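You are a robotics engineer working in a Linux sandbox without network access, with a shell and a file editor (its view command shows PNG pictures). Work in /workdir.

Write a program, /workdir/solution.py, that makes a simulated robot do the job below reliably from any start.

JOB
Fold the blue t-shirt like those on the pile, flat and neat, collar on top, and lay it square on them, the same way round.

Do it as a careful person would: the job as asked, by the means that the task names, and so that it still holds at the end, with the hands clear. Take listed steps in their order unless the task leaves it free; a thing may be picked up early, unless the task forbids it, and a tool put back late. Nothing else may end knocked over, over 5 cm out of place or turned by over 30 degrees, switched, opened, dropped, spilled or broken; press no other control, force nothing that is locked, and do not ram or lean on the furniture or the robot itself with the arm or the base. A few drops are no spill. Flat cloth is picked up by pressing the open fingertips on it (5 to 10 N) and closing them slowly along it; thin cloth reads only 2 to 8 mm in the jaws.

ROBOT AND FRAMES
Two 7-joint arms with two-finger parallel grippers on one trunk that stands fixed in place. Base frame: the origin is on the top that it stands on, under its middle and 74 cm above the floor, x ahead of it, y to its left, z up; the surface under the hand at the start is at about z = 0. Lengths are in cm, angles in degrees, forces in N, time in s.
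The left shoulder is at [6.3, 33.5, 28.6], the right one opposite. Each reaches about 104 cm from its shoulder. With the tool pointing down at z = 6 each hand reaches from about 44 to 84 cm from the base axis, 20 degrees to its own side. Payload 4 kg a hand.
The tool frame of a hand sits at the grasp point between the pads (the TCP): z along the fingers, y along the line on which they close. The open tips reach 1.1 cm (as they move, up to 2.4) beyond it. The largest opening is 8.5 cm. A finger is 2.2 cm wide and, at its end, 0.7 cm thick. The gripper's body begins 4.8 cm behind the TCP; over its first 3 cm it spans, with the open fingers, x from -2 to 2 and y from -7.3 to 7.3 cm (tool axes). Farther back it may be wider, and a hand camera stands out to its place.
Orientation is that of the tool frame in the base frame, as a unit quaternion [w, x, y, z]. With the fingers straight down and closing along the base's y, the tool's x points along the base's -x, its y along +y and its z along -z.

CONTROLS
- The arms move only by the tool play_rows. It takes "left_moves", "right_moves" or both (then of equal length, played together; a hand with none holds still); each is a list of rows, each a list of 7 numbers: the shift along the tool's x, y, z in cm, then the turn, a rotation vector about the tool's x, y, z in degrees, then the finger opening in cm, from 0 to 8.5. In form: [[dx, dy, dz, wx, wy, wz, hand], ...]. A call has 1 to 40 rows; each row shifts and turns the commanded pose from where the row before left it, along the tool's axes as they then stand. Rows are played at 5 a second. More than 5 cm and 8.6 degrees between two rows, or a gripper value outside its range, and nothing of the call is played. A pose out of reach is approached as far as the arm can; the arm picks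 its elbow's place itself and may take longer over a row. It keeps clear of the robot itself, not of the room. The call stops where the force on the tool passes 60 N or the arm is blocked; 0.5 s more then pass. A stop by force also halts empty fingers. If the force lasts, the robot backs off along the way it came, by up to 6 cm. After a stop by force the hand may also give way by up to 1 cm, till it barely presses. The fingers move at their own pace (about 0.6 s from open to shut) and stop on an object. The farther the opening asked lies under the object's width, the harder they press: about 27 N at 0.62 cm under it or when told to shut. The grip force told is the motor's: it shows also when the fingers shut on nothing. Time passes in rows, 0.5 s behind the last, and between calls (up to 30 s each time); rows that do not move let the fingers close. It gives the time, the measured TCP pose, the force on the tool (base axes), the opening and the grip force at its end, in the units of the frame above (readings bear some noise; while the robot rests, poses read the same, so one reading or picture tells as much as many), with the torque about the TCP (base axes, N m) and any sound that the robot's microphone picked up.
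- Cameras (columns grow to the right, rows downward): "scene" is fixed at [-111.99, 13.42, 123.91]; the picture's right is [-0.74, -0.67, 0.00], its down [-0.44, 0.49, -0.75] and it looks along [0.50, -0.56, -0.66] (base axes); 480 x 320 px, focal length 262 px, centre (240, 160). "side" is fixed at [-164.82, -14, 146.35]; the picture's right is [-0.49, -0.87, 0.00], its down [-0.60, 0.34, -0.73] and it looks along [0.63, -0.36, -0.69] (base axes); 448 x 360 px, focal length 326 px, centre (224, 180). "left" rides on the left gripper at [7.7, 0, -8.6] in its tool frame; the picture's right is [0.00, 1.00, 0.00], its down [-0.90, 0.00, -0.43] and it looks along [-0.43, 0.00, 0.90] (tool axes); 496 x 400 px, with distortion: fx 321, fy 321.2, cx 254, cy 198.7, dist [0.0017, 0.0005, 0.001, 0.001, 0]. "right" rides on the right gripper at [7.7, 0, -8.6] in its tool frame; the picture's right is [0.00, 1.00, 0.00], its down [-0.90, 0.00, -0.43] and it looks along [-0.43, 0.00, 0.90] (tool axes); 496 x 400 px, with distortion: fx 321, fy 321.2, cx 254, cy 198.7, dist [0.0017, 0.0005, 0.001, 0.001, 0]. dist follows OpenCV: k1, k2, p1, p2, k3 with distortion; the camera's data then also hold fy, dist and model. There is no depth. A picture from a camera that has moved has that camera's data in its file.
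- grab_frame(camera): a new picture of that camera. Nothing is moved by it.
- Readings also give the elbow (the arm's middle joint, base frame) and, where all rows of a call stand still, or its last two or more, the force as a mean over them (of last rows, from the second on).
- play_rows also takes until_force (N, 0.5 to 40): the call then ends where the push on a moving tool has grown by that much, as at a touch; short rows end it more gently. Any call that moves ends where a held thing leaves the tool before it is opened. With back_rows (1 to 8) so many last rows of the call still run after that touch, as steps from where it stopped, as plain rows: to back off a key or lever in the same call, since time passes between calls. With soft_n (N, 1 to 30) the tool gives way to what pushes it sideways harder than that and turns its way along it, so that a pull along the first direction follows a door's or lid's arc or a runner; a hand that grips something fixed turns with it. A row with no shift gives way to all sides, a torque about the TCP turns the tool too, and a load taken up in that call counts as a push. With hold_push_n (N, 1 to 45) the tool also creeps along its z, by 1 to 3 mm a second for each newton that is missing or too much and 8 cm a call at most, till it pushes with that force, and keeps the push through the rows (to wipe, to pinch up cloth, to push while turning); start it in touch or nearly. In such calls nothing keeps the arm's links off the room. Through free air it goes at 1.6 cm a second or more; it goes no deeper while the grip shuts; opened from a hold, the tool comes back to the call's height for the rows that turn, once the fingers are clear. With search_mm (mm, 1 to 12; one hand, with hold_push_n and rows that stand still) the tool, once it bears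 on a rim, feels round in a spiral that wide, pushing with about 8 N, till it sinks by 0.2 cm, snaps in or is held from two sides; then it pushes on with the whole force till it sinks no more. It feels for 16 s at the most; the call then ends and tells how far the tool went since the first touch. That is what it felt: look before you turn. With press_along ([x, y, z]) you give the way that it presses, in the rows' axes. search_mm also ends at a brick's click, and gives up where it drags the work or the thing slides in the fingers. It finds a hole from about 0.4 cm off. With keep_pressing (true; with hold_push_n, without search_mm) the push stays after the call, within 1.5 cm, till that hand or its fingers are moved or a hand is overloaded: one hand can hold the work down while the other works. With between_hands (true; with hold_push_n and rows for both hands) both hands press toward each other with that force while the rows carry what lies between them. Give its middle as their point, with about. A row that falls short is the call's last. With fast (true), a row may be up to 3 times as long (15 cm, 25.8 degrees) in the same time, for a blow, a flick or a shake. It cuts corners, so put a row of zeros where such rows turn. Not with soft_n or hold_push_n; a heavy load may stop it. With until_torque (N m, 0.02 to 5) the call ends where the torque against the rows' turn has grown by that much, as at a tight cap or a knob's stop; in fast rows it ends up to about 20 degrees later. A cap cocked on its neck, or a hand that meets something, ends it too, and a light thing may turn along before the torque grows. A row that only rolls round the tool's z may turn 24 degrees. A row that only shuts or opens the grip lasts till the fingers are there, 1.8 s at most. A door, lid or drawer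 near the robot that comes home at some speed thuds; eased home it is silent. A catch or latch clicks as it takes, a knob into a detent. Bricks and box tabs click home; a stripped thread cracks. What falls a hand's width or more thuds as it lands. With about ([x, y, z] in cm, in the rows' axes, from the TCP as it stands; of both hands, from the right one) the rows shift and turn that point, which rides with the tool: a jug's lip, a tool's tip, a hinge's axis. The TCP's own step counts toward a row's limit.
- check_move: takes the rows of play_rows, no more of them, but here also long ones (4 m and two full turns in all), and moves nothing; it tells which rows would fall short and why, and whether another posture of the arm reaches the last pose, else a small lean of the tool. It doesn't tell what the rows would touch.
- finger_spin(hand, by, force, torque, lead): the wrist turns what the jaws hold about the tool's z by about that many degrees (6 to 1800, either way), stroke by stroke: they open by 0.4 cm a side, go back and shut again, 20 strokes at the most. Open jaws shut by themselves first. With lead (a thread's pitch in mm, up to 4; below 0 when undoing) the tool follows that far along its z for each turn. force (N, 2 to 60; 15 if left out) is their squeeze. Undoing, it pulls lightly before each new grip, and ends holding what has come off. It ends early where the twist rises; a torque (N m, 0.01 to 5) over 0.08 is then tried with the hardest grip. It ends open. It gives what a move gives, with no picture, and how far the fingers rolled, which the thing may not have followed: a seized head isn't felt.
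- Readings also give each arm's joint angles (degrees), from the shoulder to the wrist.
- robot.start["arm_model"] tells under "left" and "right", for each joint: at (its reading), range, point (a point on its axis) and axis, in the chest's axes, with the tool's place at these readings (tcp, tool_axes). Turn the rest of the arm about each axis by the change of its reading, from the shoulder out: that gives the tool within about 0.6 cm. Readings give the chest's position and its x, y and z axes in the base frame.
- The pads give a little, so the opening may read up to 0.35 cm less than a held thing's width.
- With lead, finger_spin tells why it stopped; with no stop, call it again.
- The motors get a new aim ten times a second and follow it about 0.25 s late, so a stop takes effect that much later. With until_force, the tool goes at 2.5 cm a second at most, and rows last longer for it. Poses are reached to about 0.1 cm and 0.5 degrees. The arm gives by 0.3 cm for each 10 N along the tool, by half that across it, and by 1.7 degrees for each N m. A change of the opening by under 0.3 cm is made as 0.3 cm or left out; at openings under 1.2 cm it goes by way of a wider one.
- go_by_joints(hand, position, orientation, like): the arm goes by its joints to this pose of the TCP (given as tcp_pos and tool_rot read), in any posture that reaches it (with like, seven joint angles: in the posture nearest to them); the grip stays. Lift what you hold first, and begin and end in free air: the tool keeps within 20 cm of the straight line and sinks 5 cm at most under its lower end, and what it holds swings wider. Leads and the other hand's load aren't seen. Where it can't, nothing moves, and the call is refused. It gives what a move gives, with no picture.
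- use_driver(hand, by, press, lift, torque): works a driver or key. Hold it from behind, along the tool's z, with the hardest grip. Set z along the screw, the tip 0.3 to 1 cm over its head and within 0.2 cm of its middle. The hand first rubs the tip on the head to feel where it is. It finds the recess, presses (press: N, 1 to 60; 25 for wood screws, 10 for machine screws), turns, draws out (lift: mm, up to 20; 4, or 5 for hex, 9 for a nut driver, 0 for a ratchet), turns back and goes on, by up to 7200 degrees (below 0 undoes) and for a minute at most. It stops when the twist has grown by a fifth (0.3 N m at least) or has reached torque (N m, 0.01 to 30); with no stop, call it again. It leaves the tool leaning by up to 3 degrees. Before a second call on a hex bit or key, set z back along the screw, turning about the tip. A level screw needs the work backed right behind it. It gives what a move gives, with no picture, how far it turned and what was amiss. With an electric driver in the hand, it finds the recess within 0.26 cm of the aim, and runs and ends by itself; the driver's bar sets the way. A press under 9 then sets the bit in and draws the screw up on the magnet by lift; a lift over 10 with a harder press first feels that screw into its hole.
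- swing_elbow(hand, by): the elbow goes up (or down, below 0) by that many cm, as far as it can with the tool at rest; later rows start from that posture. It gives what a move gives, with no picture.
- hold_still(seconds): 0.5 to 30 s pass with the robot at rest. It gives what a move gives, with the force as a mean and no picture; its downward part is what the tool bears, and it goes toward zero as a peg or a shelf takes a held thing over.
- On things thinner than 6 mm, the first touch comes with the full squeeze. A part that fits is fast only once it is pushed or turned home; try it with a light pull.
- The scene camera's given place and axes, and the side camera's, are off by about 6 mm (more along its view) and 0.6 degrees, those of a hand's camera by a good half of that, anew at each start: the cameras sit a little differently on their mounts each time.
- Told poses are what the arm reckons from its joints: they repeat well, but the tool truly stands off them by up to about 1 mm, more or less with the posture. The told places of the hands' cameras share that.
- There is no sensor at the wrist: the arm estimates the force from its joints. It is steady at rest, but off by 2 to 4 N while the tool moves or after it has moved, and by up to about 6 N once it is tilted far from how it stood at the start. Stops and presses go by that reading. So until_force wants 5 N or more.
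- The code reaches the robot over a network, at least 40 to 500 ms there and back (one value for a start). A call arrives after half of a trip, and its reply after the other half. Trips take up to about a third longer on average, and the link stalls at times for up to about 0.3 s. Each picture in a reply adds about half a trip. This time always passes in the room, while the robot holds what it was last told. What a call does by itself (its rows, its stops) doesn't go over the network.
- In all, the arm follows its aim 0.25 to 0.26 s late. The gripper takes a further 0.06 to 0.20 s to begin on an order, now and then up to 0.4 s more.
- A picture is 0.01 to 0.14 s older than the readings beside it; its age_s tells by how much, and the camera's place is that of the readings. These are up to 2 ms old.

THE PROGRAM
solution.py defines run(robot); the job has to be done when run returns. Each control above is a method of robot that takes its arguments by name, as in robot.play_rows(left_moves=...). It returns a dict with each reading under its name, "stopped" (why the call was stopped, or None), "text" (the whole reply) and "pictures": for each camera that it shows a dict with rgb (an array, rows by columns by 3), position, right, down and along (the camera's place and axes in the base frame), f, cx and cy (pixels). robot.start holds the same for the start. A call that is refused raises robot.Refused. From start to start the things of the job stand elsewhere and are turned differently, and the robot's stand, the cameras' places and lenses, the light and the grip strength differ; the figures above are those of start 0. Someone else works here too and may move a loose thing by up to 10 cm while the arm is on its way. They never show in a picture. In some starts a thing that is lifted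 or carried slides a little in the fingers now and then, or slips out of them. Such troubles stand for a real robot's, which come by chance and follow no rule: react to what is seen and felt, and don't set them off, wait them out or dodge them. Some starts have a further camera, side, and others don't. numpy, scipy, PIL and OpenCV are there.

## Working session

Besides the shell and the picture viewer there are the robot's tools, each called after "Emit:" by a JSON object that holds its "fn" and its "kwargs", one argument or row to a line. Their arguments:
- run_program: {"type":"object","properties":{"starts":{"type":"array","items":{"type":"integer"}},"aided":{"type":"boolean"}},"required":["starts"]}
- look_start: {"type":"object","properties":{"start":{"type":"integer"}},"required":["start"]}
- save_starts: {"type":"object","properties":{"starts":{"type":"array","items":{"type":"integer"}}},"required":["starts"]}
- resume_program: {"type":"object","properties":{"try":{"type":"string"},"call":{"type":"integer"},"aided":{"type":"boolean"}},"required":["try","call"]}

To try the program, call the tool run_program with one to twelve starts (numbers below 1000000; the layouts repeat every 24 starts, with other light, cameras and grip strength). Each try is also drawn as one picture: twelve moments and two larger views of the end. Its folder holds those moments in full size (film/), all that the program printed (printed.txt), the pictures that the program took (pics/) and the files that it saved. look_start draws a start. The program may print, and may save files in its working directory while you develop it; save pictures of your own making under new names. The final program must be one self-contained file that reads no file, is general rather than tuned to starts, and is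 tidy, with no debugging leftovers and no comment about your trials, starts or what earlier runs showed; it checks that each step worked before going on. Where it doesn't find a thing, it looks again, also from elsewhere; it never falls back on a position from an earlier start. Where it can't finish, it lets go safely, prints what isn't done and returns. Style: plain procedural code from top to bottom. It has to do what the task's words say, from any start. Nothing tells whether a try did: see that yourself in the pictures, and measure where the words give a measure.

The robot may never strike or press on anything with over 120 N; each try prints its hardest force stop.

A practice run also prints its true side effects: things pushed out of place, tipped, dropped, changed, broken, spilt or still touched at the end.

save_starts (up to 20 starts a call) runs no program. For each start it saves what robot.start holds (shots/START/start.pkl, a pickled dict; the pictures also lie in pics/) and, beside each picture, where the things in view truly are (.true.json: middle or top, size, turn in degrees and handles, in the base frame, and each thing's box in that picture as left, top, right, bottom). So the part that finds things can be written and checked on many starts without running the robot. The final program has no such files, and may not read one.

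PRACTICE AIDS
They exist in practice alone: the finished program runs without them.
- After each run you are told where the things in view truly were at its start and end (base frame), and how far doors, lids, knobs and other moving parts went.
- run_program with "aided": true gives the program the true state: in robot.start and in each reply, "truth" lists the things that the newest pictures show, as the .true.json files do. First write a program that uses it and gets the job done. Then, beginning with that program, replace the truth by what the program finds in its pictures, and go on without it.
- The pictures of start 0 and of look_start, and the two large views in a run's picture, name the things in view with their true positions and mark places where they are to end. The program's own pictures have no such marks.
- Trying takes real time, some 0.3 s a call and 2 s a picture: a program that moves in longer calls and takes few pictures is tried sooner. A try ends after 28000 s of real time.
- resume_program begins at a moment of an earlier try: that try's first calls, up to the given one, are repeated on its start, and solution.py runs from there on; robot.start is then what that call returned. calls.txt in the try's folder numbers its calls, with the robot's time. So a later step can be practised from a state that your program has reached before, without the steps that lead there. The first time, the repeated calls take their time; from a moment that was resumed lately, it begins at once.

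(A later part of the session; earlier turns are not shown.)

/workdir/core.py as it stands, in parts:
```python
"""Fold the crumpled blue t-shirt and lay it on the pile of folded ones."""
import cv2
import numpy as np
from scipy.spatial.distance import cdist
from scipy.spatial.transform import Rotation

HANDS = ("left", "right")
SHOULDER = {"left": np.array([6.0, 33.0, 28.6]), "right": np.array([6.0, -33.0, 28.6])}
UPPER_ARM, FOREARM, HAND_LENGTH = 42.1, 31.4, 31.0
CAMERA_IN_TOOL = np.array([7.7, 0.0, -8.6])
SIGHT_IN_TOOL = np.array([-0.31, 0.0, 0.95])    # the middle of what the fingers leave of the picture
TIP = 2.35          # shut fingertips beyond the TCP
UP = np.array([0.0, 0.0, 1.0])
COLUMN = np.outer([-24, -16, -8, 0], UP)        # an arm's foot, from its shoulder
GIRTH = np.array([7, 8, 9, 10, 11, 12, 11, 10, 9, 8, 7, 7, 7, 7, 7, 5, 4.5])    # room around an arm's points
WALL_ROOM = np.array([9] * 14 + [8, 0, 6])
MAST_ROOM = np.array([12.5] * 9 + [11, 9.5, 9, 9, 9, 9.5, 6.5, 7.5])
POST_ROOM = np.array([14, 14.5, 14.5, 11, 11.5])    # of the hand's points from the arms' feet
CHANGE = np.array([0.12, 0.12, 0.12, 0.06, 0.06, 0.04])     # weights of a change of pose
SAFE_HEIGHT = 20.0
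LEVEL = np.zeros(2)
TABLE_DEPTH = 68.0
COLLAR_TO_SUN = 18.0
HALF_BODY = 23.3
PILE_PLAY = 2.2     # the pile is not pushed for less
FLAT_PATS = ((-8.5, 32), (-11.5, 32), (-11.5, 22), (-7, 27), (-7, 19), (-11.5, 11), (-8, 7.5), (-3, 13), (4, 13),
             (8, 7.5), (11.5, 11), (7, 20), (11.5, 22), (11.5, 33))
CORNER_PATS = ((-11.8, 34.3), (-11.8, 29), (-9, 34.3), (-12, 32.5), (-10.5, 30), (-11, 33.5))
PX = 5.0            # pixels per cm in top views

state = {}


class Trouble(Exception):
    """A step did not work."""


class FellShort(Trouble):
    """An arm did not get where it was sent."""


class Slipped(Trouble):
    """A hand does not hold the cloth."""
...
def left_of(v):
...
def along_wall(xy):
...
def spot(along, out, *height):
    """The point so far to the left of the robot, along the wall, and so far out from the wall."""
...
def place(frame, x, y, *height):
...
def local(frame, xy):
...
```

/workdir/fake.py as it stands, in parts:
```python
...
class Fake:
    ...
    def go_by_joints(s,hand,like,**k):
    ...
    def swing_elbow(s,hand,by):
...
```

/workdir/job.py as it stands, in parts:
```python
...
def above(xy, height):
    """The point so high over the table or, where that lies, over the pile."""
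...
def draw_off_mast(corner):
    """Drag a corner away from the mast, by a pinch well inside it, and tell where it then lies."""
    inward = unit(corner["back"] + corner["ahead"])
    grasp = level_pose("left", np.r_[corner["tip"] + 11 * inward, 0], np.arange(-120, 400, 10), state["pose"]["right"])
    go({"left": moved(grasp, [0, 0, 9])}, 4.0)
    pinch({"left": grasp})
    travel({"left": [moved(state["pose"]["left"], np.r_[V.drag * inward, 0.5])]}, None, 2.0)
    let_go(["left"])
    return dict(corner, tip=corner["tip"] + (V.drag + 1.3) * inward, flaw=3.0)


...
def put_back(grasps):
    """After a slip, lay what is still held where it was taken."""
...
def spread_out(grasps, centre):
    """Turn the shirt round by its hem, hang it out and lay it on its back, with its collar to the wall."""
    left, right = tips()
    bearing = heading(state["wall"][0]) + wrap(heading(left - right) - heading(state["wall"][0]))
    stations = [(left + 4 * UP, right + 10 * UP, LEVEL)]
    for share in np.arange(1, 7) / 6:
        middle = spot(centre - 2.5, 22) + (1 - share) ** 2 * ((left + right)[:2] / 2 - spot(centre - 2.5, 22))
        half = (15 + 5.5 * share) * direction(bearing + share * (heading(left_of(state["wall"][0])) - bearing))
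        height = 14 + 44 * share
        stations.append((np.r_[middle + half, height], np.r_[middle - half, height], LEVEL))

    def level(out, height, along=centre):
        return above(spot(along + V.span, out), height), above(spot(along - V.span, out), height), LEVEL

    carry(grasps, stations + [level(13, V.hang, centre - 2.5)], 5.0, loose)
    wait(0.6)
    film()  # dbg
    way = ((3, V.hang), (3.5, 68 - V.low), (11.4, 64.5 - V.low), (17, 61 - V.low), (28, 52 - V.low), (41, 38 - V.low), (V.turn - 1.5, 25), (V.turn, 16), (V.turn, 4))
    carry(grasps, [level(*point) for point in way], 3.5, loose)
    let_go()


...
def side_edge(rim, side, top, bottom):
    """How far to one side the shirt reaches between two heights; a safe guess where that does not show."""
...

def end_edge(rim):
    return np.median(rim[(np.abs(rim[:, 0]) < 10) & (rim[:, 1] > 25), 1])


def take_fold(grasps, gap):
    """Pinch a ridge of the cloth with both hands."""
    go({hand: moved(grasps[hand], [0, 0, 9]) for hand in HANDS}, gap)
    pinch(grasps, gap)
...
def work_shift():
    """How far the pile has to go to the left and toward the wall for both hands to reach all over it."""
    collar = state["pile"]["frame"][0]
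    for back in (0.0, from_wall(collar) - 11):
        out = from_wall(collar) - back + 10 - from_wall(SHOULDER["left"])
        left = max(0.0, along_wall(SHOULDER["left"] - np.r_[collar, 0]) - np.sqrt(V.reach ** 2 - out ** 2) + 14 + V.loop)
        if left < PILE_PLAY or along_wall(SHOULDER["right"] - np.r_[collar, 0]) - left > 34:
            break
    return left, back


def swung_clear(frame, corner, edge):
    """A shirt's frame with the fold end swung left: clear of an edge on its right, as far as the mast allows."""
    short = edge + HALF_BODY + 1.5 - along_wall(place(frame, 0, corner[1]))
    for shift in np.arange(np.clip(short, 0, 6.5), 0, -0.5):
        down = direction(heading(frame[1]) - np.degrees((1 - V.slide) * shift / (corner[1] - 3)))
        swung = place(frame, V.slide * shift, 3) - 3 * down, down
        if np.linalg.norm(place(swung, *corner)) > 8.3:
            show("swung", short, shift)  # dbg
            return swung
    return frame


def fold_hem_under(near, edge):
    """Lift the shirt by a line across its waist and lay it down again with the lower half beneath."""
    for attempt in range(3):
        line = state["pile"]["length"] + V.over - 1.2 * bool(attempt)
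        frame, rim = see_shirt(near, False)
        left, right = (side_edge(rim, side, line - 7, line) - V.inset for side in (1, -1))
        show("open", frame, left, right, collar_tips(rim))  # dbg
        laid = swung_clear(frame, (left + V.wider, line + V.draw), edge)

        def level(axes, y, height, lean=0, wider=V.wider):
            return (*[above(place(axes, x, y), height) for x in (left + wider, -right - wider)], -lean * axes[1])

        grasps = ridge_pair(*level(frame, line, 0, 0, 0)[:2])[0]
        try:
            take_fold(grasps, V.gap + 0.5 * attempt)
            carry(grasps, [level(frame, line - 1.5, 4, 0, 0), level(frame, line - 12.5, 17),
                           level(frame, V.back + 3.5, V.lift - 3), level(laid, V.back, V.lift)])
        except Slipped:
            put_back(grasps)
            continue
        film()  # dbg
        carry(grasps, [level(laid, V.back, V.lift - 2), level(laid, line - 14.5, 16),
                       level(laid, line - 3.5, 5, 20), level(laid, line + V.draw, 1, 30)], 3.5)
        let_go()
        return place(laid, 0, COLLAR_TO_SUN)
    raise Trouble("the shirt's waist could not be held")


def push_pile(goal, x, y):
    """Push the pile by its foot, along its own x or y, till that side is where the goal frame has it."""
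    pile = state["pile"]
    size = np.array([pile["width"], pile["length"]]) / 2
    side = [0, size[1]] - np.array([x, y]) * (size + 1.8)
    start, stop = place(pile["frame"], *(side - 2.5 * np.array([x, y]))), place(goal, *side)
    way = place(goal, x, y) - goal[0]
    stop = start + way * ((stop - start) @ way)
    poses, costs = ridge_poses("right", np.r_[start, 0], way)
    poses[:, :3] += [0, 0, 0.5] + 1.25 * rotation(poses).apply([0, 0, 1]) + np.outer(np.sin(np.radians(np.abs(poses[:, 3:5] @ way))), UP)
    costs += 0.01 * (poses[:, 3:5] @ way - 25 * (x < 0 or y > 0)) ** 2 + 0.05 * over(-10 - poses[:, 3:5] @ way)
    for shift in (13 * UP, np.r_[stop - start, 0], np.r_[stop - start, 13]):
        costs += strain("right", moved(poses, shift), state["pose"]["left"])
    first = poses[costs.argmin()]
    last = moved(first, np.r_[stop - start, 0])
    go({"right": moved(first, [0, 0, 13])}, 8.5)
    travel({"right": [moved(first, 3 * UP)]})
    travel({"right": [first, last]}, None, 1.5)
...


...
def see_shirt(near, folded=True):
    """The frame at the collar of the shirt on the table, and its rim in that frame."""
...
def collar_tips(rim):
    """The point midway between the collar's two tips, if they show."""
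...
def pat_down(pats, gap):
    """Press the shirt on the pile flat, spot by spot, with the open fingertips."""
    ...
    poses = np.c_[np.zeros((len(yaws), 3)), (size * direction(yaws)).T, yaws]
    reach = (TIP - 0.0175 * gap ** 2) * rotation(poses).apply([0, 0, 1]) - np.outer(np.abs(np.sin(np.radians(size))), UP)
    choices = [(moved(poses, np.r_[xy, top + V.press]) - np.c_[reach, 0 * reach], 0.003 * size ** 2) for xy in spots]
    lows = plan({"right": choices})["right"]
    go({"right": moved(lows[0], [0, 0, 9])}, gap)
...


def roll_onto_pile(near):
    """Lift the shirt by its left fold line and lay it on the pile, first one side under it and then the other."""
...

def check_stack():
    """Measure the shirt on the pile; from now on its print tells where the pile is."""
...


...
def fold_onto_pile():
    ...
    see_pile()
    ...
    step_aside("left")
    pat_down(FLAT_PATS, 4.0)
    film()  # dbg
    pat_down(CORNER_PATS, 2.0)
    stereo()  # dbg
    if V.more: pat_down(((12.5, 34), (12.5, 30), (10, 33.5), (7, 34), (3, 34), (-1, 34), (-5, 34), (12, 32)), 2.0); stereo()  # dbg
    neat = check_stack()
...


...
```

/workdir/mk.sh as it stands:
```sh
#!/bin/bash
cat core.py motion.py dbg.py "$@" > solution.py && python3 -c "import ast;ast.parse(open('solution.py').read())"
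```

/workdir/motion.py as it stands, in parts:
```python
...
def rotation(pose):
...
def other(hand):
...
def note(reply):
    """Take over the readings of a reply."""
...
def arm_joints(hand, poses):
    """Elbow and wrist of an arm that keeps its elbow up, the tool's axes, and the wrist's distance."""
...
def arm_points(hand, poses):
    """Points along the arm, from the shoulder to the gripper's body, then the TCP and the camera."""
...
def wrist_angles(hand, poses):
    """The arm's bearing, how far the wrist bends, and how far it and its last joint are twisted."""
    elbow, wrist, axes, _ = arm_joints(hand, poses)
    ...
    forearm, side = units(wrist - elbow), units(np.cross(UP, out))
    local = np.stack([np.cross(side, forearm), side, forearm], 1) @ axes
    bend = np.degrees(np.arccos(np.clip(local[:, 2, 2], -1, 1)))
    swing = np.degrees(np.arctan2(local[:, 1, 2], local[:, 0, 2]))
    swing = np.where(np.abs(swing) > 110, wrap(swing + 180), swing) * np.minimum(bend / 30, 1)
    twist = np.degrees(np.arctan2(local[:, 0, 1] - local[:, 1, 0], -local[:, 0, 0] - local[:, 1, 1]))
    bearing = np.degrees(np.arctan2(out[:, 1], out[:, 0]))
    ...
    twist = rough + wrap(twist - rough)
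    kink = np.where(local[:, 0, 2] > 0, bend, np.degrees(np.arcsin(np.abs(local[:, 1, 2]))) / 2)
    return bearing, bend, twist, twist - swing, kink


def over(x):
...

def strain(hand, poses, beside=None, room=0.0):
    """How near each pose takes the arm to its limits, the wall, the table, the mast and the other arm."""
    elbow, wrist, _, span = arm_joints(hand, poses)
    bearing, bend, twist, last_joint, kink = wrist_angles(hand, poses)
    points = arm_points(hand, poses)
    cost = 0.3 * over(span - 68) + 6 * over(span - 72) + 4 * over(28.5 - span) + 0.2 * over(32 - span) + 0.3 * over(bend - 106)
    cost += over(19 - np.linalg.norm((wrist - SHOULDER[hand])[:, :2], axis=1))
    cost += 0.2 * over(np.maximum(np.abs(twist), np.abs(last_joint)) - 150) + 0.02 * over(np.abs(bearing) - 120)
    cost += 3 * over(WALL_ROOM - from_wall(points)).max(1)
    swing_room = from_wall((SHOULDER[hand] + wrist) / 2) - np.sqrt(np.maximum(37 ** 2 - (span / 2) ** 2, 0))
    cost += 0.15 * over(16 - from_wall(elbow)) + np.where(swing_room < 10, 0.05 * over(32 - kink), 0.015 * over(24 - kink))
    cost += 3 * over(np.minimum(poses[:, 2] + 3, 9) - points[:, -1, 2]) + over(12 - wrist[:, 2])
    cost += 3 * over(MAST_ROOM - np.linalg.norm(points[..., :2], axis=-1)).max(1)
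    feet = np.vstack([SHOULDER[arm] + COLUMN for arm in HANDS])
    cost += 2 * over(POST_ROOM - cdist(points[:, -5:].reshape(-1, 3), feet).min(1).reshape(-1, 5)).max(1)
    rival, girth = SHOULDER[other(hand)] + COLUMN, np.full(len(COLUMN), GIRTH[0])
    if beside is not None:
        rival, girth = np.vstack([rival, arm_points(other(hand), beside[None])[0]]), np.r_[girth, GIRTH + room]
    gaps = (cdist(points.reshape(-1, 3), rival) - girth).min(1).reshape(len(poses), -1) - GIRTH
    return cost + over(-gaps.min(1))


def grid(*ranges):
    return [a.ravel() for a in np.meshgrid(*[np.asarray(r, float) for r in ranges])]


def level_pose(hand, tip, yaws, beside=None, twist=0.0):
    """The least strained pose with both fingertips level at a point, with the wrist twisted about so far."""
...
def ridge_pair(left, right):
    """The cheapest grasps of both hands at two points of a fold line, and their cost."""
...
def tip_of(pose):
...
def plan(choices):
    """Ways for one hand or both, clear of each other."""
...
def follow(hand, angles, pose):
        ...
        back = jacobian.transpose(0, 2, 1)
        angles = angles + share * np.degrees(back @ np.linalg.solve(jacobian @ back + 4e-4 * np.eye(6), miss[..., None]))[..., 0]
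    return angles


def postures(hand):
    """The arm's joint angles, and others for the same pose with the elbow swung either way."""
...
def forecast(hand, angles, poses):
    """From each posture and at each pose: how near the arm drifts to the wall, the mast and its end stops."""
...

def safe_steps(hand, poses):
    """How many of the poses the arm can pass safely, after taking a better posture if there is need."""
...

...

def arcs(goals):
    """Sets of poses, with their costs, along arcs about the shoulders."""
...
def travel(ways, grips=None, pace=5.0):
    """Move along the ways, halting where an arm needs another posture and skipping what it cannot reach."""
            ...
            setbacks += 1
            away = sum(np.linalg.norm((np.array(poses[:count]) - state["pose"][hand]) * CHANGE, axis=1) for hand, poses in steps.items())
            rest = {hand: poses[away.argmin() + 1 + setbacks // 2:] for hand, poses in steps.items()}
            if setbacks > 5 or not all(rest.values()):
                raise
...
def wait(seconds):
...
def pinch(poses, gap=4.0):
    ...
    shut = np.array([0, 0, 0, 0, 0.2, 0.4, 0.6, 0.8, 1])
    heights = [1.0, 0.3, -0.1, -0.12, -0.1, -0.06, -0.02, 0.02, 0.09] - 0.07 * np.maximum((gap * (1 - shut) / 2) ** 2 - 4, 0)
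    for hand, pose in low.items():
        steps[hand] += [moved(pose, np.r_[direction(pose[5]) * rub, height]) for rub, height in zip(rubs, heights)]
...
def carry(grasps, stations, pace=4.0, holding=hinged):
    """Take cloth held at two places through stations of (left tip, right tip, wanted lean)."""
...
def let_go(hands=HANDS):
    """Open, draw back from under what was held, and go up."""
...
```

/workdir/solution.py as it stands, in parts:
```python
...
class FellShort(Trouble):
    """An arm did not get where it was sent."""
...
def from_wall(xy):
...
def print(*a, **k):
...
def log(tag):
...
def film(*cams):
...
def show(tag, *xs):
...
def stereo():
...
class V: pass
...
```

View /workdir/v/a.png

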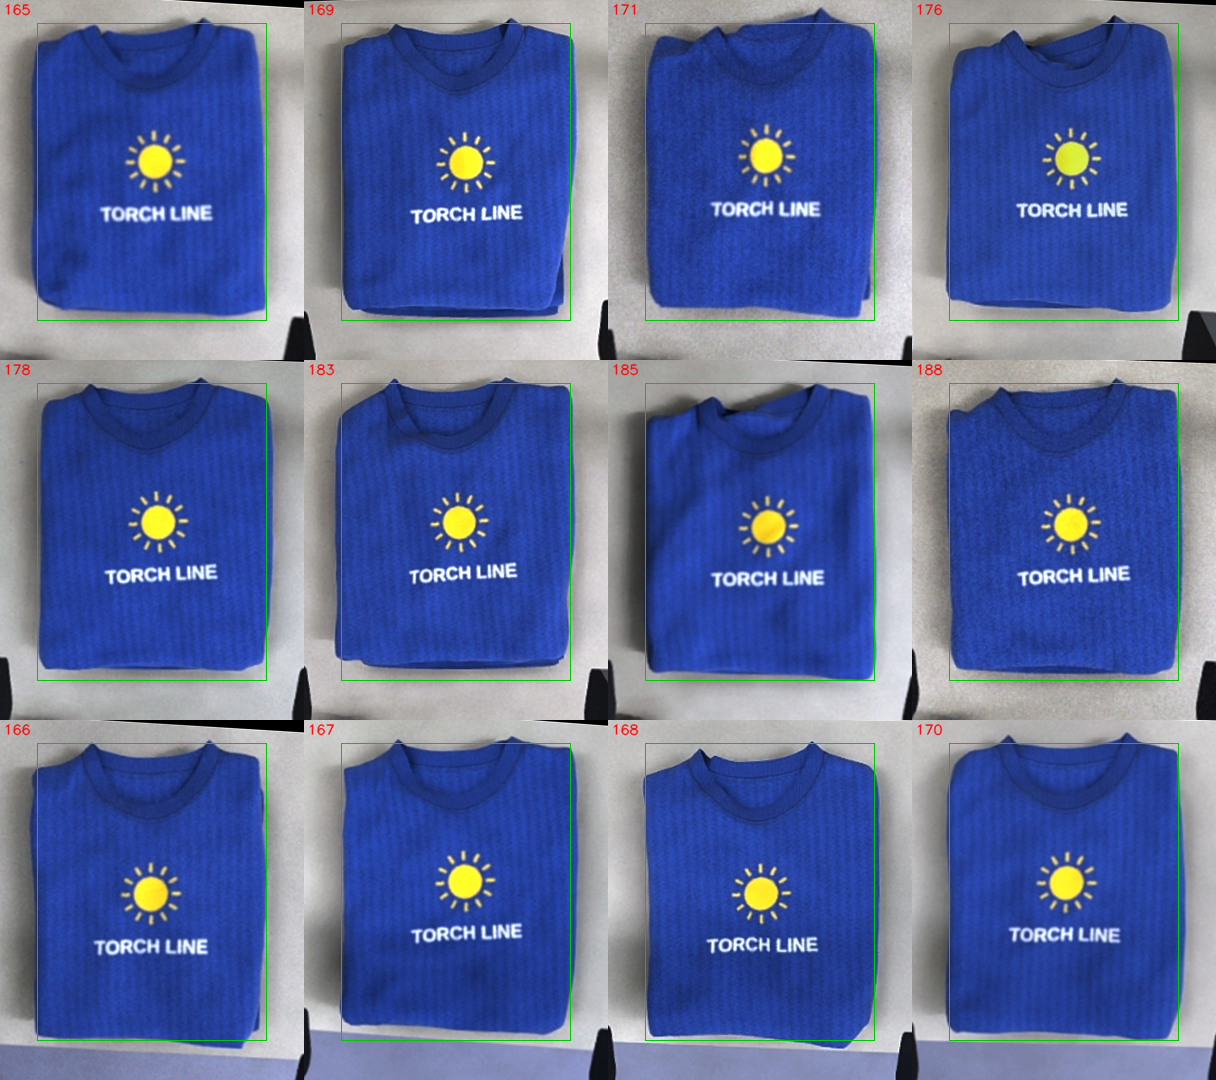

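View /workdir/v/b.png

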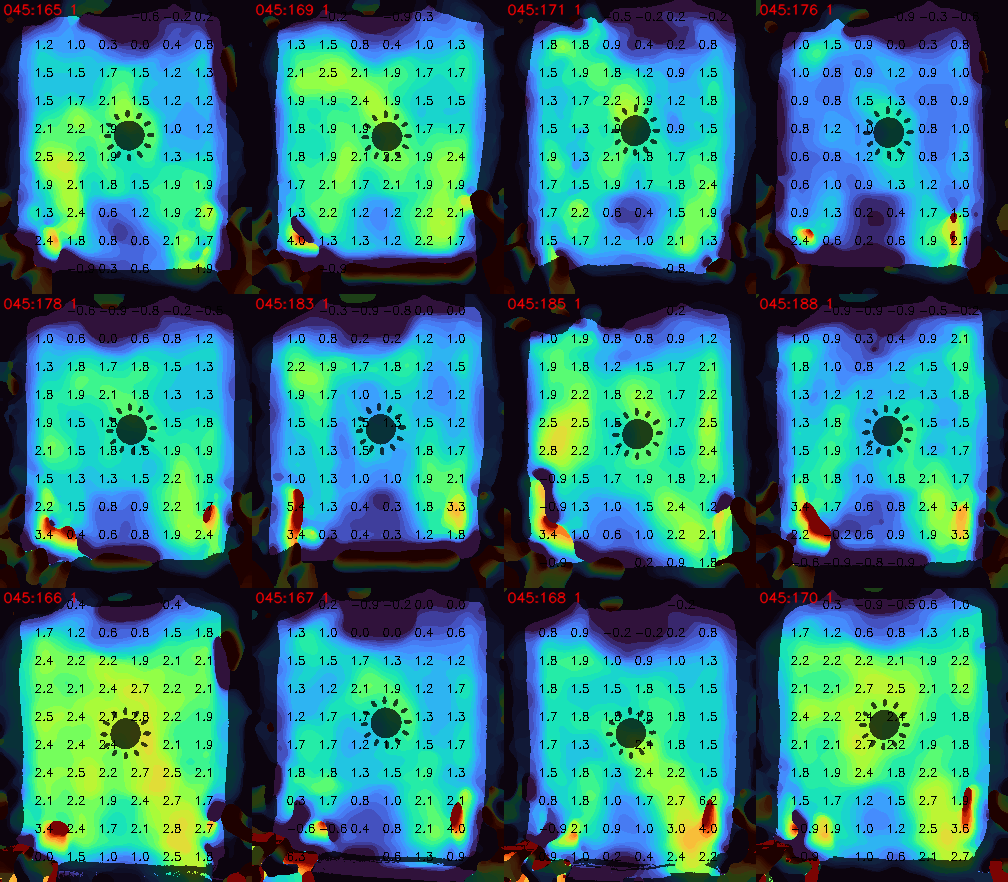

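```bash
cd /workdir; cp job.py job_045.py; cp core.py core_045.py; cp motion.py motion_045.py; python3 - <<'E'
import re
c=open('core.py').read()
head=c[:c.index('state = {}')]
new='''"""Fold the crumpled blue t-shirt and lay it on the pile of folded ones.

1. Find the wall behind the table, and find and measure the pile.
2. Take the hem's corners, hang the shirt out and lay it on its back, collar to the wall.
3. Lift it by the waist and lay it down with its lower half beneath.
4. Slide the pile to where both hands reach all over it.
5. Lift the shirt by its left fold line and lay it on the pile with both sides beneath.
6. Pat it flat, measure it and slide the pile back to its place.

Lengths are in cm and angles in degrees.
"""
import cv2
import numpy as np
from scipy.spatial.distance import cdist
from scipy.spatial.transform import Rotation

# The robot
HANDS = ("left", "right")
SHOULDER = {"left": np.array([6.0, 33.0, 28.6]), "right": np.array([6.0, -33.0, 28.6])}
UPPER_ARM, FOREARM, HAND_LENGTH, REACH = 42.1, 31.4, 31.0, 103.3
CAMERA_IN_TOOL = np.array([7.7, 0.0, -8.6])
SIGHT_IN_TOOL = np.array([-0.31, 0.0, 0.95])    # the middle of what the fingers leave of the picture
TIP = 2.35                                      # shut fingertips beyond the TCP
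UP = np.array([0.0, 0.0, 1.0])
LEVEL = np.zeros(2)                             # no lean
COLUMN = np.outer([-24, -16, -8, 0], UP)        # an arm's foot, from its shoulder
CHANGE = np.array([0.12, 0.12, 0.12, 0.06, 0.06, 0.04])     # weights of a change of pose
SAFE_HEIGHT = 20.0

# Room that the points along an arm keep from the other arm, the wall, the mast and the arms' feet
GIRTH = np.array([7, 8, 9, 10, 11, 12, 11, 10, 9, 8, 7, 7, 7, 7, 7, 5, 4.5])
WALL_ROOM = np.array([9] * 14 + [8, 0, 6])
MAST_ROOM = np.array([12.5] * 9 + [11, 9.5, 9, 9, 9, 9.5, 6.5, 7.5])
FOOT_ROOM = np.array([14, 14.5, 14.5, 11, 11.5])

# The table and the shirts
TABLE_DEPTH = 68.0
SHIRT_LENGTH = 65.5
HALF_BODY = 23.3
HALF_FOLDED = 14.0
COLLAR_TO_SUN = 18.0
PX = 5.0                # pixels per cm in top views

# The handling
HALF_SPAN = 21.3        # of the hands that hold the hem
WAIST_GAP = 5.0         # finger openings that gather two layers of the shirt, and four
SIDE_GAP = 6.5
PLEAT = 1.6             # height of the pleat that a pinch leaves when it is let go
PILE_PLAY = 2.2         # the pile is not pushed for less

# The hem's distance from the wall and its height while the hanging shirt is laid down
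LAY_WAY = ((3, 72), (3.5, 64.5), (11.4, 61), (17, 57.5), (28, 48.5), (41, 34.5), (48.5, 25), (50, 16), (50, 4))

# Where the folded shirt is patted, to the left of its collar and below it: all over, then along its thick end
BODY_PATS = ((-8.5, 32), (-11.5, 32), (-11.5, 22), (-7, 27), (-7, 19), (-11.5, 11), (-8, 7.5), (-3, 13),
             (4, 13), (8, 7.5), (11.5, 11), (7, 20), (11.5, 22), (11.5, 33))
END_PATS = ((-11.8, 34.3), (-11.8, 29), (-9, 34.3), (-12, 32.5), (-10.5, 30), (-11, 33.5), (12.5, 34),
            (12.5, 30), (10, 33.5), (7, 34), (3, 34), (-1, 34), (-5, 34), (12, 32))

'''
open('core.py','w').write(c.replace(head,new))
m=open('motion.py').read().replace('POST_ROOM','FOOT_ROOM');open('motion.py','w').write(m)
s=open('job.py').read()
def rep(a,b):
    global s
    assert s.count(a)==1,(s.count(a),a)
    s=s.replace(a,b)
rep("np.r_[V.drag * inward, 0.5]","np.r_[10 * inward, 0.5]")
rep("(V.drag + 1.3) * inward","11.3 * inward")
rep("above(spot(along + V.span, out), height), above(spot(along - V.span, out), height), LEVEL","above(spot(along + HALF_SPAN, out), height), above(spot(along - HALF_SPAN, out), height), LEVEL")
rep("level(13, V.hang, centre - 2.5)","level(13, LAY_WAY[0][1], centre - 2.5)")
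rep('''    way = ((3, V.hang), (3.5, 68 - V.low), (11.4, 64.5 - V.low), (17, 61 - V.low), (28, 52 - V.low), (41, 38 - V.low), (V.turn - 1.5, 25), (V.turn, 16), (V.turn, 4))
''','')
rep("for point in way]","for point in LAY_WAY]")
rep('''        left = max(0.0, along_wall(SHOULDER["left"] - np.r_[collar, 0]) - np.sqrt(V.reach ** 2 - out ** 2) + 14 + V.loop)
        if left < PILE_PLAY or along_wall(SHOULDER["right"] - np.r_[collar, 0]) - left > 34:
''','''        limit = along_wall(SHOULDER["left"]) - np.sqrt(REACH ** 2 - out ** 2)
        left = max(0.0, limit - (along_wall(collar) - HALF_FOLDED - 0.7))
        if left < PILE_PLAY or along_wall(SHOULDER["right"]) - along_wall(collar) - left > 34:
''')
rep("(1 - V.slide) * shift","0.8 * shift");rep("V.slide * shift","0.2 * shift")
a=s.index('def fold_hem_under');b=s.index('def push_pile')
s=s[:a]+'''def fold_hem_under(near, edge):
    """Lift the shirt by a line across its waist and lay it down again with the lower half beneath."""
    for attempt in range(3):
        waist = state["pile"]["length"] + 1.1 - PLEAT * bool(attempt)
        frame, rim = see_shirt(near, False)
        left, right = (side_edge(rim, side, waist - 7, waist) - 2.8 for side in (1, -1))
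        show("open", frame, left, right, collar_tips(rim))  # dbg
        laid = swung_clear(frame, (left + 0.6, waist - 0.5), edge)

        def level(axes, y, height, lean=0, wider=0.6):
            return (*[above(place(axes, x, y), height) for x in (left + wider, -right - wider)], -lean * axes[1])

        grasps = ridge_pair(*level(frame, waist, 0, 0, 0)[:2])[0]
        try:
            take_fold(grasps, WAIST_GAP + 0.5 * attempt)
            carry(grasps, [level(frame, waist - 1.5, 4, 0, 0), level(frame, waist - 12.5, 17),
                           level(frame, 8.5, 29.5), level(laid, 5, 32.5)])
        except Slipped:
            put_back(grasps)
            continue
        film()  # dbg
        carry(grasps, [level(laid, 5, 30.5), level(laid, waist - 14.5, 16),
                       level(laid, waist - 3.5, 5, 20), level(laid, waist - 0.5, 1, 30)], 3.5)
        let_go()
        return place(laid, 0, COLLAR_TO_SUN)
    raise Trouble("the shirt's waist could not be held")


'''+s[b:]
rep("top + V.press","top + 0.7")
a=s.index('def roll_onto_pile');b=s.index('def check_stack')
s=s[:a]+'''def over_pile(rows, x, height, lean=0, lead=0, lower=0):
    """A station over the pile for hands at two heights of the shirt; the right hand may lead to the right."""
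    frame, z = state["pile"]["frame"], state["top"] + height
    return (place(frame, x, rows[0] + lower, z), place(frame, x - lead, rows[1] + lower - 0.012 * lead ** 2, z),
            -lean * left_of(frame[1]))


def roll_way(rows, gathered, sideways):
    """Stations from which the hanging shirt's right side lands on the pile, and the rest is turned over it.

    The hand at the thick, stiff end leads; the sideways share tells how far the shirt comes in across the pile.
    """
    hang, radius = HALF_BODY + HALF_FOLDED - gathered, 2 * HALF_FOLDED - gathered
    land, lower = HALF_BODY - 2 * HALF_FOLDED - 1, 0.4 + 0.9 * sideways
    return [over_pile(rows, land + 14, hang + 14 * sideways, 0, 0, lower),
            over_pile(rows, land + 4, hang + 5, 0, 1.5, lower),
            over_pile(rows, land, hang, 0, 3.0, lower),
            over_pile(rows, -HALF_FOLDED - 0.7, radius, 0, 5.8, lower),
            over_pile(rows, -HALF_FOLDED, radius - 1, -10, 5.8, lower),
            over_pile(rows, 0.3 * radius - HALF_FOLDED, 0.8 * radius - 1, -20, 2.9, -1.3),
            over_pile(rows, 0.85 * radius - HALF_FOLDED, 0.25 * radius + 0.5, -25, 0, -0.4),
            over_pile(rows, radius - HALF_FOLDED + 0.5, 1.8, -25)]


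def roll_onto_pile(near):
    """Lift the shirt by its left fold line and lay it on the pile, first one side under it and then the other."""
    pile = state["pile"]
    for attempt in range(3):
        frame, rim = see_shirt(near)
        length, collar = end_edge(rim), collar_tips(rim)
        show("shirt", frame, length, None if collar is None else collar.round(1).tolist())  # dbg
        if abs(length - pile["length"]) > 6:
            raise Trouble("the hem did not fold under")
        hem = 2 * length - SHIRT_LENGTH
        rows = np.array([np.clip(hem + 1.2, 10, 11.5), length - 3.5])
        pleat = PLEAT * bool(attempt)
        line, gathered = HALF_FOLDED - pleat, SIDE_GAP / 2 - 0.5 + pleat
        askew = 0.0 if collar is None else 0.6 * np.clip(collar[0], -2, 2)
        grasps = ridge_pair(place(frame, line + askew, rows[0], 0), place(frame, line, rows[1], 0))[0]
        sideways = np.clip(abs(local(pile["frame"], frame[0])[1]) / 18, 0.4, 1)
        way = roll_way(rows + (pile["length"] - length) / 2 - 1.2, gathered, sideways)
        clear = state["top"] + HALF_BODY + HALF_FOLDED - gathered + 6
        lift = [(*[place(frame, x, y, z) for y in rows], LEVEL) for x, z in ((HALF_FOLDED - 1, 4), (2, 20), (-8, clear))]
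        try:
            take_fold(grasps, SIDE_GAP)
            if min(state["opening"].values()) < 0.5 and not attempt:
                raise Slipped("the layers beneath were not caught")
            carry(grasps, lift + way[:1], 3.5)
        except Slipped:
            put_back(grasps)
            continue
        wait(0.6)
        film()  # dbg
        carry(grasps, way[1:], 3.0)
        let_go()
        return
    raise Trouble("the shirt's side could not be held")


'''+s[b:]
rep('''    pat_down(FLAT_PATS, 4.0)
    film()  # dbg
    pat_down(CORNER_PATS, 2.0)
    stereo()  # dbg
''','''    pat_down(BODY_PATS, 4.0)
    pat_down(END_PATS, 2.0)
''')
s=re.sub(r"    if V.more:.*\n","",s)
rep('''def end_edge(rim):
    return np.median(rim[(np.abs(rim[:, 0]) < 10) & (rim[:, 1] > 25), 1])
''','''def end_edge(rim):
    """How far the shirt reaches below its collar."""
    ys = rim[(np.abs(rim[:, 0]) < 10) & (rim[:, 1] > 25), 1]
    if len(ys) < 5:
        raise Trouble("the shirt's lower edge was not seen")
    return np.median(ys)
''')
open('job.py','w').write(s)
print(re.findall(r'V\.\w+',s))
E
cat > build.sh <<'E'
#!/bin/bash
# clean solution
cat core.py motion.py job.py | grep -v '# dbg$' > solution.py && python3 -c "import ast;ast.parse(open('solution.py').read())" && cp solution.py final.py
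E
chmod +x build.sh; ./build.sh; awk 'length>120{print FILENAME":"NR": "length}' solution.py; wc -l solution.py; python3 -m pyflakes solution.py 2>&1 | head; sed -n '/^def go(/,/^def steps_through/p' solution.py
```

```text
[]
solution.py:408: 127
solution.py:413: 123
solution.py:526: 129
solution.py:626: 127
solution.py:683: 137
solution.py:750: 125
solution.py:1135: 137
solution.py:1210: 121
solution.py:1258: 121
1330 solution.py
python3.13: No module named pyflakes
def go(goals, gap=None):
    """Take free hands to poses; where they hinder each other, one after the other."""
    for group in (goals, *[[hand] for hand in goals], goals):
        try:
            travel(plan(arcs({hand: goals[hand] for hand in group})), None if gap is None else dict.fromkeys(group, gap), 10.0)
        except FellShort:
        if all(np.linalg.norm((goal - state["pose"][hand])[:3]) < 3 for hand, goal in goals.items()):
            return
    raise Trouble("a place is out of the arms' reach")


def steps_through(ways, pace):Traceback (most recent call last):
  File "<string>", line 1, in <module>
    import ast;ast.parse(open('solution.py').read())
               ~~~~~~~~~^^^^^^^^^^^^^^^^^^^^^^^^^^^^
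    return compile(source, filename, mode, flags,
                   _feature_version=feature_version, optimize=optimize)
  File "<unknown>", line 580
    if lasts[0] < lasts[best]:
    ^^
IndentationError: expected an indented block after 'except' statement on line 579
```

```bash
cd /workdir && python3 - <<'E'
def edit(f,pairs):
    s=open(f).read()
    for a,b in pairs:
        assert s.count(a)==1,(s.count(a),a)
        s=s.replace(a,b)
    open(f,'w').write(s)
s=open('motion.py').read()
a=s.index('def strain(');b=s.index('def grid(')
strain='''def strain(hand, poses, beside=None, room=0.0):
    """How near each pose takes the arm to its limits, the wall, the table, the mast and the other arm."""
    elbow, wrist, _, span = arm_joints(hand, poses)
    bearing, bend, twist, last_joint, kink = wrist_angles(hand, poses)
    points = arm_points(hand, poses)

    cost = 0.3 * over(span - 68) + 6 * over(span - 72) + 4 * over(28.5 - span) + 0.2 * over(32 - span)
    cost += 0.3 * over(bend - 106) + over(19 - np.linalg.norm((wrist - SHOULDER[hand])[:, :2], axis=1))
    cost += 0.2 * over(np.maximum(np.abs(twist), np.abs(last_joint)) - 150) + 0.02 * over(np.abs(bearing) - 120)

    # With a straight wrist the elbow may swing anywhere, so near the wall the wrist stays bent.
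    swing_room = from_wall((SHOULDER[hand] + wrist) / 2) - np.sqrt(np.maximum(37 ** 2 - (span / 2) ** 2, 0))
    cost += np.where(swing_room < 10, 0.05 * over(32 - kink), 0.015 * over(24 - kink))
    cost += 3 * over(WALL_ROOM - from_wall(points)).max(1) + 0.15 * over(16 - from_wall(elbow))
    cost += 3 * over(np.minimum(poses[:, 2] + 3, 9) - points[:, -1, 2]) + over(12 - wrist[:, 2])
    cost += 3 * over(MAST_ROOM - np.linalg.norm(points[..., :2], axis=-1)).max(1)

    feet = np.vstack([SHOULDER[arm] + COLUMN for arm in HANDS])
    cost += 2 * over(FOOT_ROOM - cdist(points[:, -5:].reshape(-1, 3), feet).min(1).reshape(-1, 5)).max(1)
    rival, girth = SHOULDER[other(hand)] + COLUMN, np.full(len(COLUMN), GIRTH[0])
    if beside is not None:
        rival, girth = np.vstack([rival, arm_points(other(hand), beside[None])[0]]), np.r_[girth, GIRTH + room]
    gaps = (cdist(points.reshape(-1, 3), rival) - girth).min(1).reshape(len(poses), -1) - GIRTH
    return cost + over(-gaps.min(1))


'''
s=s[:a]+strain+s[b:]
a=s.index('def safe_steps(');b=s.index('def arcs(')
s=s[:a]+'''def take_posture(hand, angles):
    """Change the arm's posture while the tool keeps its pose, and tell whether that could be done."""
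    try:
        note(state["robot"].go_by_joints(hand=hand, position=state["reply"][hand + "_tcp_pos"],
                                         orientation=state["reply"][hand + "_tool_rot"], like=angles.tolist()))
    except state["robot"].Refused:
        log("refused")  # dbg
        return False
    log("posture")  # dbg
    return True


def raise_elbow(hand, slack=3.5):
    highest = arm_joints(hand, state["pose"][hand][None])[0][0]
    if np.linalg.norm(highest - state["reply"][hand + "_elbow"]) > slack:
        note(state["robot"].swing_elbow(hand=hand, by=15))
        log("swing " + hand)  # dbg


def steps_off_wall(hand, poses):
    rooms = forecast(hand, np.array([state["reply"][hand + "_joint angles"]], float), poses)[1][0]
    return int(np.argmax(np.r_[rooms < 9, True]))


def safe_steps(hand, poses):
    """How many of the poses the arm can pass safely, after taking a better posture if there is need."""
    height = tip_of(state["pose"][hand])[2]
    if height > 25:
        raise_elbow(hand, 8.0)
    choices = postures(hand)
    risks = forecast(hand, choices, [state["pose"][hand], *poses])[0]
    lasts = np.argmax(np.c_[risks - risks.min(0) > 2.5, np.ones(len(risks))], axis=1)
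    best = (risks.mean(1) + 0.003 * np.abs(choices - choices[0]).max(1) - lasts).argmin()
    if lasts[0] < (lasts[best] if lasts[best] > len(poses) else min(lasts[best] - 2, 12)):
        if height > 6 and take_posture(hand, choices[best]):
            lasts[0] = lasts[best]
        else:
            raise_elbow(hand)
    poses = poses if lasts[0] > len(poses) else poses[:max(lasts[0] - 3, 3)]
    if steps_off_wall(hand, poses) < len(poses):
        raise_elbow(hand)
    clear = steps_off_wall(hand, poses)
    if clear == 0:
        raise FellShort("an elbow would meet the wall")
    return clear if clear == len(poses) else max(clear - 2, 1)


'''+s[b:]
open('motion.py','w').write(s)
edit('motion.py',[
('''        angles = angles + share * np.degrees(back @ np.linalg.solve(jacobian @ back + 4e-4 * np.eye(6), miss[..., None]))[..., 0]
''','''        step = back @ np.linalg.solve(jacobian @ back + 4e-4 * np.eye(6), miss[..., None])
        angles = angles + share * np.degrees(step[..., 0])
'''),
('''        try:
            travel(plan(arcs({hand: goals[hand] for hand in group})), None if gap is None else dict.fromkeys(group, gap), 10.0)
        except FellShort:
            log("short")  # dbg
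''','''        grips = None if gap is None else dict.fromkeys(group, gap)
        try:
            travel(plan(arcs({hand: goals[hand] for hand in group})), grips, 10.0)
        except FellShort:
            log("short")  # dbg
            pass
'''),
('''            away = sum(np.linalg.norm((np.array(poses[:count]) - state["pose"][hand]) * CHANGE, axis=1) for hand, poses in steps.items())
''','''            away = sum(np.linalg.norm((np.array(poses[:count]) - state["pose"][hand]) * CHANGE, axis=1)
                       for hand, poses in steps.items())
'''),
('''    heights = [1.0, 0.3, -0.1, -0.12, -0.1, -0.06, -0.02, 0.02, 0.09] - 0.07 * np.maximum((gap * (1 - shut) / 2) ** 2 - 4, 0)
''','''    shorter = 0.07 * np.maximum((gap * (1 - shut) / 2) ** 2 - 4, 0)     # open fingers reach less far
    heights = [1.0, 0.3, -0.1, -0.12, -0.1, -0.06, -0.02, 0.02, 0.09] - shorter
'''),
('''    local = np.stack([np.cross(side, forearm), side, forearm], 1) @ axes
    bend = np.degrees(np.arccos(np.clip(local[:, 2, 2], -1, 1)))
    swing = np.degrees(np.arctan2(local[:, 1, 2], local[:, 0, 2]))
''','''    tool = np.stack([np.cross(side, forearm), side, forearm], 1) @ axes
    bend = np.degrees(np.arccos(np.clip(tool[:, 2, 2], -1, 1)))
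    swing = np.degrees(np.arctan2(tool[:, 1, 2], tool[:, 0, 2]))
'''),
("np.arctan2(local[:, 0, 1] - local[:, 1, 0], -local[:, 0, 0] - local[:, 1, 1])","np.arctan2(tool[:, 0, 1] - tool[:, 1, 0], -tool[:, 0, 0] - tool[:, 1, 1])"),
("np.where(local[:, 0, 2] > 0, bend, np.degrees(np.arcsin(np.abs(local[:, 1, 2]))) / 2)","np.where(tool[:, 0, 2] > 0, bend, np.degrees(np.arcsin(np.abs(tool[:, 1, 2]))) / 2)"),
('''"""The arm's bearing, how far the wrist bends, and how far it and its last joint are twisted."""''','''"""The arm's bearing, the wrist's bend and twist, its last joint, and how far it is from straightening."""'''),
])
edit('job.py',[
('''    poses[:, :3] += [0, 0, 0.5] + 1.25 * rotation(poses).apply([0, 0, 1]) + np.outer(np.sin(np.radians(np.abs(poses[:, 3:5] @ way))), UP)
    costs += 0.01 * (poses[:, 3:5] @ way - 25 * (x < 0 or y > 0)) ** 2 + 0.05 * over(-10 - poses[:, 3:5] @ way)
''','''    leans = poses[:, 3:5] @ way
    poses[:, :3] += 1.25 * rotation(poses).apply([0, 0, 1]) + np.outer(0.5 + np.abs(np.sin(np.radians(leans))), UP)
    costs += 0.01 * (leans - 25 * (x < 0 or y > 0)) ** 2 + 0.05 * over(-10 - leans)     # the wrist stays off the pile
'''),
('''    reach = (TIP - 0.0175 * gap ** 2) * rotation(poses).apply([0, 0, 1]) - np.outer(np.abs(np.sin(np.radians(size))), UP)
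''','''    reach = (TIP - 0.0175 * gap ** 2) * rotation(poses).apply([0, 0, 1])
    reach[:, 2] -= np.abs(np.sin(np.radians(size)))
'''),
('''        lift = [(*[place(frame, x, y, z) for y in rows], LEVEL) for x, z in ((HALF_FOLDED - 1, 4), (2, 20), (-8, clear))]
''','''        lift = [(place(frame, x, rows[0], z), place(frame, x, rows[1], z), LEVEL)
                for x, z in ((HALF_FOLDED - 1, 4), (2, 20), (-8, clear))]
'''),
])
E
./build.sh; awk 'length>120{print FILENAME":"NR": "length}' solution.py; sed -n '/^# -* the job/,$p' solution.py | sed -n '1,200p'
```

```text
# ---------------------------------------------------------------- the job

def look(targets, height=52.0):
    """Bring hand cameras over points of the table and take their pictures."""
    goals = dict(state["pose"])
    for hand, xy in targets.items():
        waits = other(hand) in targets and goals[other(hand)] is state["pose"][other(hand)]
        goals[hand] = view_pose(hand, xy, height, None, None if waits else goals[other(hand)])
    go({hand: goals[hand] for hand in targets}, 8.5)
    return [picture(hand) for hand in targets]


def locate_wall():
    cams = [prepared(hand, state["reply"]) for hand in HANDS]
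    for shift, lean in ((8, 0), (6, 20), (0, 20)):
        state["wall"] = find_wall(cams)
        if state["wall"]:
            return cams
        travel({hand: [state["pose"][hand] + [-shift, 0, shift, lean, 0, 0]] for hand in HANDS})
        cams += [picture(hand) for hand in HANDS]
    raise Trouble("the wall behind the table was not found")


def pile_in(cams, near, half, top):
    view = top_view(cams, near, half, top - 0.8)
    shapes = [folded_shape(view, *found) for found in find_prints(view)]
    return min(filter(None, shapes), key=lambda shape: np.linalg.norm(shape["sun"] - near), default=None)


def on_pile(xy, margin):
    pile = state["pile"]
    offset = np.abs(local(pile["frame"], xy) - [0, pile["length"] / 2])
    return (offset < np.array([pile["width"], pile["length"]]) / 2 + margin).all(-1)


def above(xy, height):
    """The point so high over the table or, where that lies, over the pile."""
    return np.r_[xy, height + state["top"] * on_pile(xy, 1.0)]


def unfolded_cloth(view):
    """The pieces of blue cloth that lie on the table apart from the pile."""
    out = from_wall(view["xy"])
    return blobs(view["blue"] & ~on_pile(view["xy"], 2.0) & (out > 0) & (out < TABLE_DEPTH), 60)


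def locate_pile(cams):
    """Search along the table for the pile, measure it from above and feel its height."""
    for left, right in ((-35, -75), (-10, -50), (15, -100)):
        cams += look({"left": spot(left, 36), "right": spot(right, 44)})
        found = find_prints(top_view(cams, spot(-45, 35), 85, 3.0))
        for frame, cloth in sorted(found, key=lambda item: item[1].sum()):
            close = look({"right": frame[0]}, 54.0)
            state["pile"] = pile_in(close, frame[0], 35, 3.0)
            if state["pile"]:
                touch = level_pose("right", np.r_[state["pile"]["sun"], 12], [state["pose"]["right"][5]])
                go({"right": touch}, 0.0)
                play(steps_through({"right": [moved(touch, [0, 0, -11.5])]}, 0.5), until_force=6)
                state["top"] = state["pose"]["right"][2] - touch_height(touch)
                travel({"right": [touch]})
                state["pile"] = pile_in(close, frame[0], 35, state["top"]) or state["pile"]
                return cams + close
    raise Trouble("the pile was not found")


def corners_in(cams, near, half):
    view = top_view(cams, near, half, 0.2)
    return [corner for cloth in unfolded_cloth(view) for corner in square_corners(*outline(view, cloth))]


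def locate_hem(cams, known):
    """The hem's two corners: for the left hand the one on the right, and the other way round."""
    view = top_view(cams, spot(-30, 35), 85, 2.0)
    pieces = unfolded_cloth(view)
    near = view["xy"][pieces[0]].mean(0) if pieces else spot(0, 35)
    for along, out, height in ((0, 3, 54), (-10, 8, 48), (10, 8, 48), (0, -8, 54)):
        cam = look({"left": near + spot(along, out) - spot(0, 0)}, height)
        corners = corners_in(cam, near, 45) + known
        pairs = [(a, b) for a in corners for b in corners if 24 < along_wall(b["tip"] - a["tip"])
                 and np.linalg.norm(b["tip"] - a["tip"]) < 52]
        if pairs:
            return dict(zip(HANDS, min(pairs, key=lambda pair: pair[0]["flaw"] + pair[1]["flaw"])))
    raise Trouble("the hem's corners were not found")


def holds(hand):
    return 0.1 < state["opening"][hand] < 1.8


def inside(corner):
    return corner["tip"] + 2.8 * (corner["back"] + corner["ahead"])


def corner_grasp(hand, corner, beside):
    """A grasp just inside a corner, from which the wrist can turn half way round."""
    return level_pose(hand, np.r_[inside(corner), 0], np.arange(-120, 400, 10), beside, 100.0)


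def take_corner(hand, corner, grasps):
    """Look at a corner again from close by, pinch it and add that grasp to the others."""
    beside = state["pose"][other(hand)]
    grasp = corner_grasp(hand, corner, beside)
    go({hand: view_pose(hand, inside(corner), 26.0, [grasp[5]], beside)}, 8.5)
    shifts = [seen["tip"] - corner["tip"] for seen in corners_in([picture(hand)], corner["tip"], 25)]
    shift = min(shifts, key=np.linalg.norm, default=np.full(2, 99.0))
    if np.linalg.norm(shift) > 3:
        if not grasps:
            raise Slipped("the hem's corner is no longer there")
        shift = LEVEL
    for gap in (4.0, 5.0):
        pinch({hand: moved(grasp, np.r_[shift, 0])}, gap)
        if holds(hand):
            grasps[hand] = grasp
            return
        let_go([hand])
    raise Slipped("the hem's corner was not caught")


def draw_off_mast(corner):
    """Drag a corner away from the mast, by a pinch well inside it, and tell where it then lies."""
    inward = unit(corner["back"] + corner["ahead"])
    grasp = level_pose("left", np.r_[corner["tip"] + 11 * inward, 0], np.arange(-120, 400, 10), state["pose"]["right"])
    go({"left": moved(grasp, [0, 0, 9])}, 4.0)
    pinch({"left": grasp})
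    travel({"left": [moved(state["pose"]["left"], np.r_[10 * inward, 0.5])]}, None, 2.0)
    let_go(["left"])
    return dict(corner, tip=corner["tip"] + 11.3 * inward, flaw=3.0)


def easiest(hand, choice, beside=None, room=0.0):
    """The least strained of some poses with their costs, and its whole cost."""
    costs = strain(hand, choice[0], beside, room) + choice[1]
    return choice[0][costs.argmin()], costs.min()


def make_room(grasp, corner):
    """Draw the left hand's corner aside, round the other corner, till the right hand can get at that."""
    arm, waits = grasp[:2] - corner["tip"], []
    wanted = moved(corner_grasp("right", corner, None), [0, 0, 10])
    for turn in range(15, 91, 15):
        tip = np.r_[corner["tip"] + 0.85 * np.linalg.norm(arm) * direction(heading(arm) + turn), 11 + turn / 10]
        waits.append(loose(tip, grasp, turn, LEVEL))
        if easiest("left", waits[-1], wanted, 3.0)[1] < 3:
            break
    waits[-1] = (waits[-1][0], waits[-1][1] + strain("left", waits[-1][0], wanted, 3.0))
    travel(plan({"left": [(moved(state["pose"]["left"], [0, 0, 4])[None], 0.0)] + waits}))


def put_back(grasps):
    """After a slip, lay what is still held where it was taken."""
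    holding = [hand for hand in grasps if holds(hand)]
    for hand in holding:
        if np.linalg.norm((grasps[hand] - state["pose"][hand])[:3]) > 20:
            go({hand: moved(grasps[hand], [0, 0, 12])})
        travel({hand: [moved(grasps[hand], [0, 0, 1])]}, None, 3.0)
    let_go(grasps)


def spread_shirt(cams, wanted):
    """Take the hem's corners crosswise and spread the shirt out by them."""
    centre, drawn = lay_place(wanted), []
    for _ in range(5):
        go({"right": view_pose("right", state["pile"]["sun"] - 8 * left_of(state["wall"][0]), 54.0)})
        hem, grasps = locate_hem(cams, drawn), {}
        drawn = [draw_off_mast(hem["right"])] if np.linalg.norm(hem["right"]["tip"]) < 11 else []
        if drawn:
            continue
        try:
            take_corner("left", hem["left"], grasps)
            make_room(grasps["left"], hem["right"])
            take_corner("right", hem["right"], grasps)
            spread_out(grasps, centre)
            return spot(centre, 24)
        except Slipped:
            if grasps:
                put_back(grasps)
    raise Trouble("the hem could not be held")


def lay_place(wanted):
    """How near to the wanted place along the wall the shirt can be spread out and folded, clear of the robot."""
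    def cost(along):
        clash = sum(max(0.0, 29 - abs(along_wall(foot) - along)) ** 2
                    for foot in (np.zeros(2), *SHOULDER.values()) if from_wall(foot) < 54)
        for hand, x in (("left", 21.5), ("right", -21.5)):
            upright = np.r_[0, 0, 0, 0, 0, heading(spot(along + x, 47) - SHOULDER[hand][:2]) + 180]
            for out, height, weight in ((49, 3, 3.0), (3, 72, 0.0), (11, 61, 0.0)):
                poses, leaning = loose(spot(along + x, out, height), upright, 0, LEVEL)
                clash += (strain(hand, poses) + weight * leaning).min()
        clash += ridge_pair(spot(along + 20, 41, 0), spot(along - 20, 41, 0))[1]
        clash += ridge_pair(spot(along + 14, 15, 0), spot(along + 14, 38, 0))[1]
        return clash + 0.3 * max(0.0, wanted - along) ** 2 + 0.03 * along

    return min(wanted + np.arange(-20, 14, 1.0), key=cost)


def spread_out(grasps, centre):
    """Turn the shirt round by its hem, hang it out and lay it on its back, with its collar to the wall."""
    left, right = tips()
    bearing = heading(state["wall"][0]) + wrap(heading(left - right) - heading(state["wall"][0]))
```

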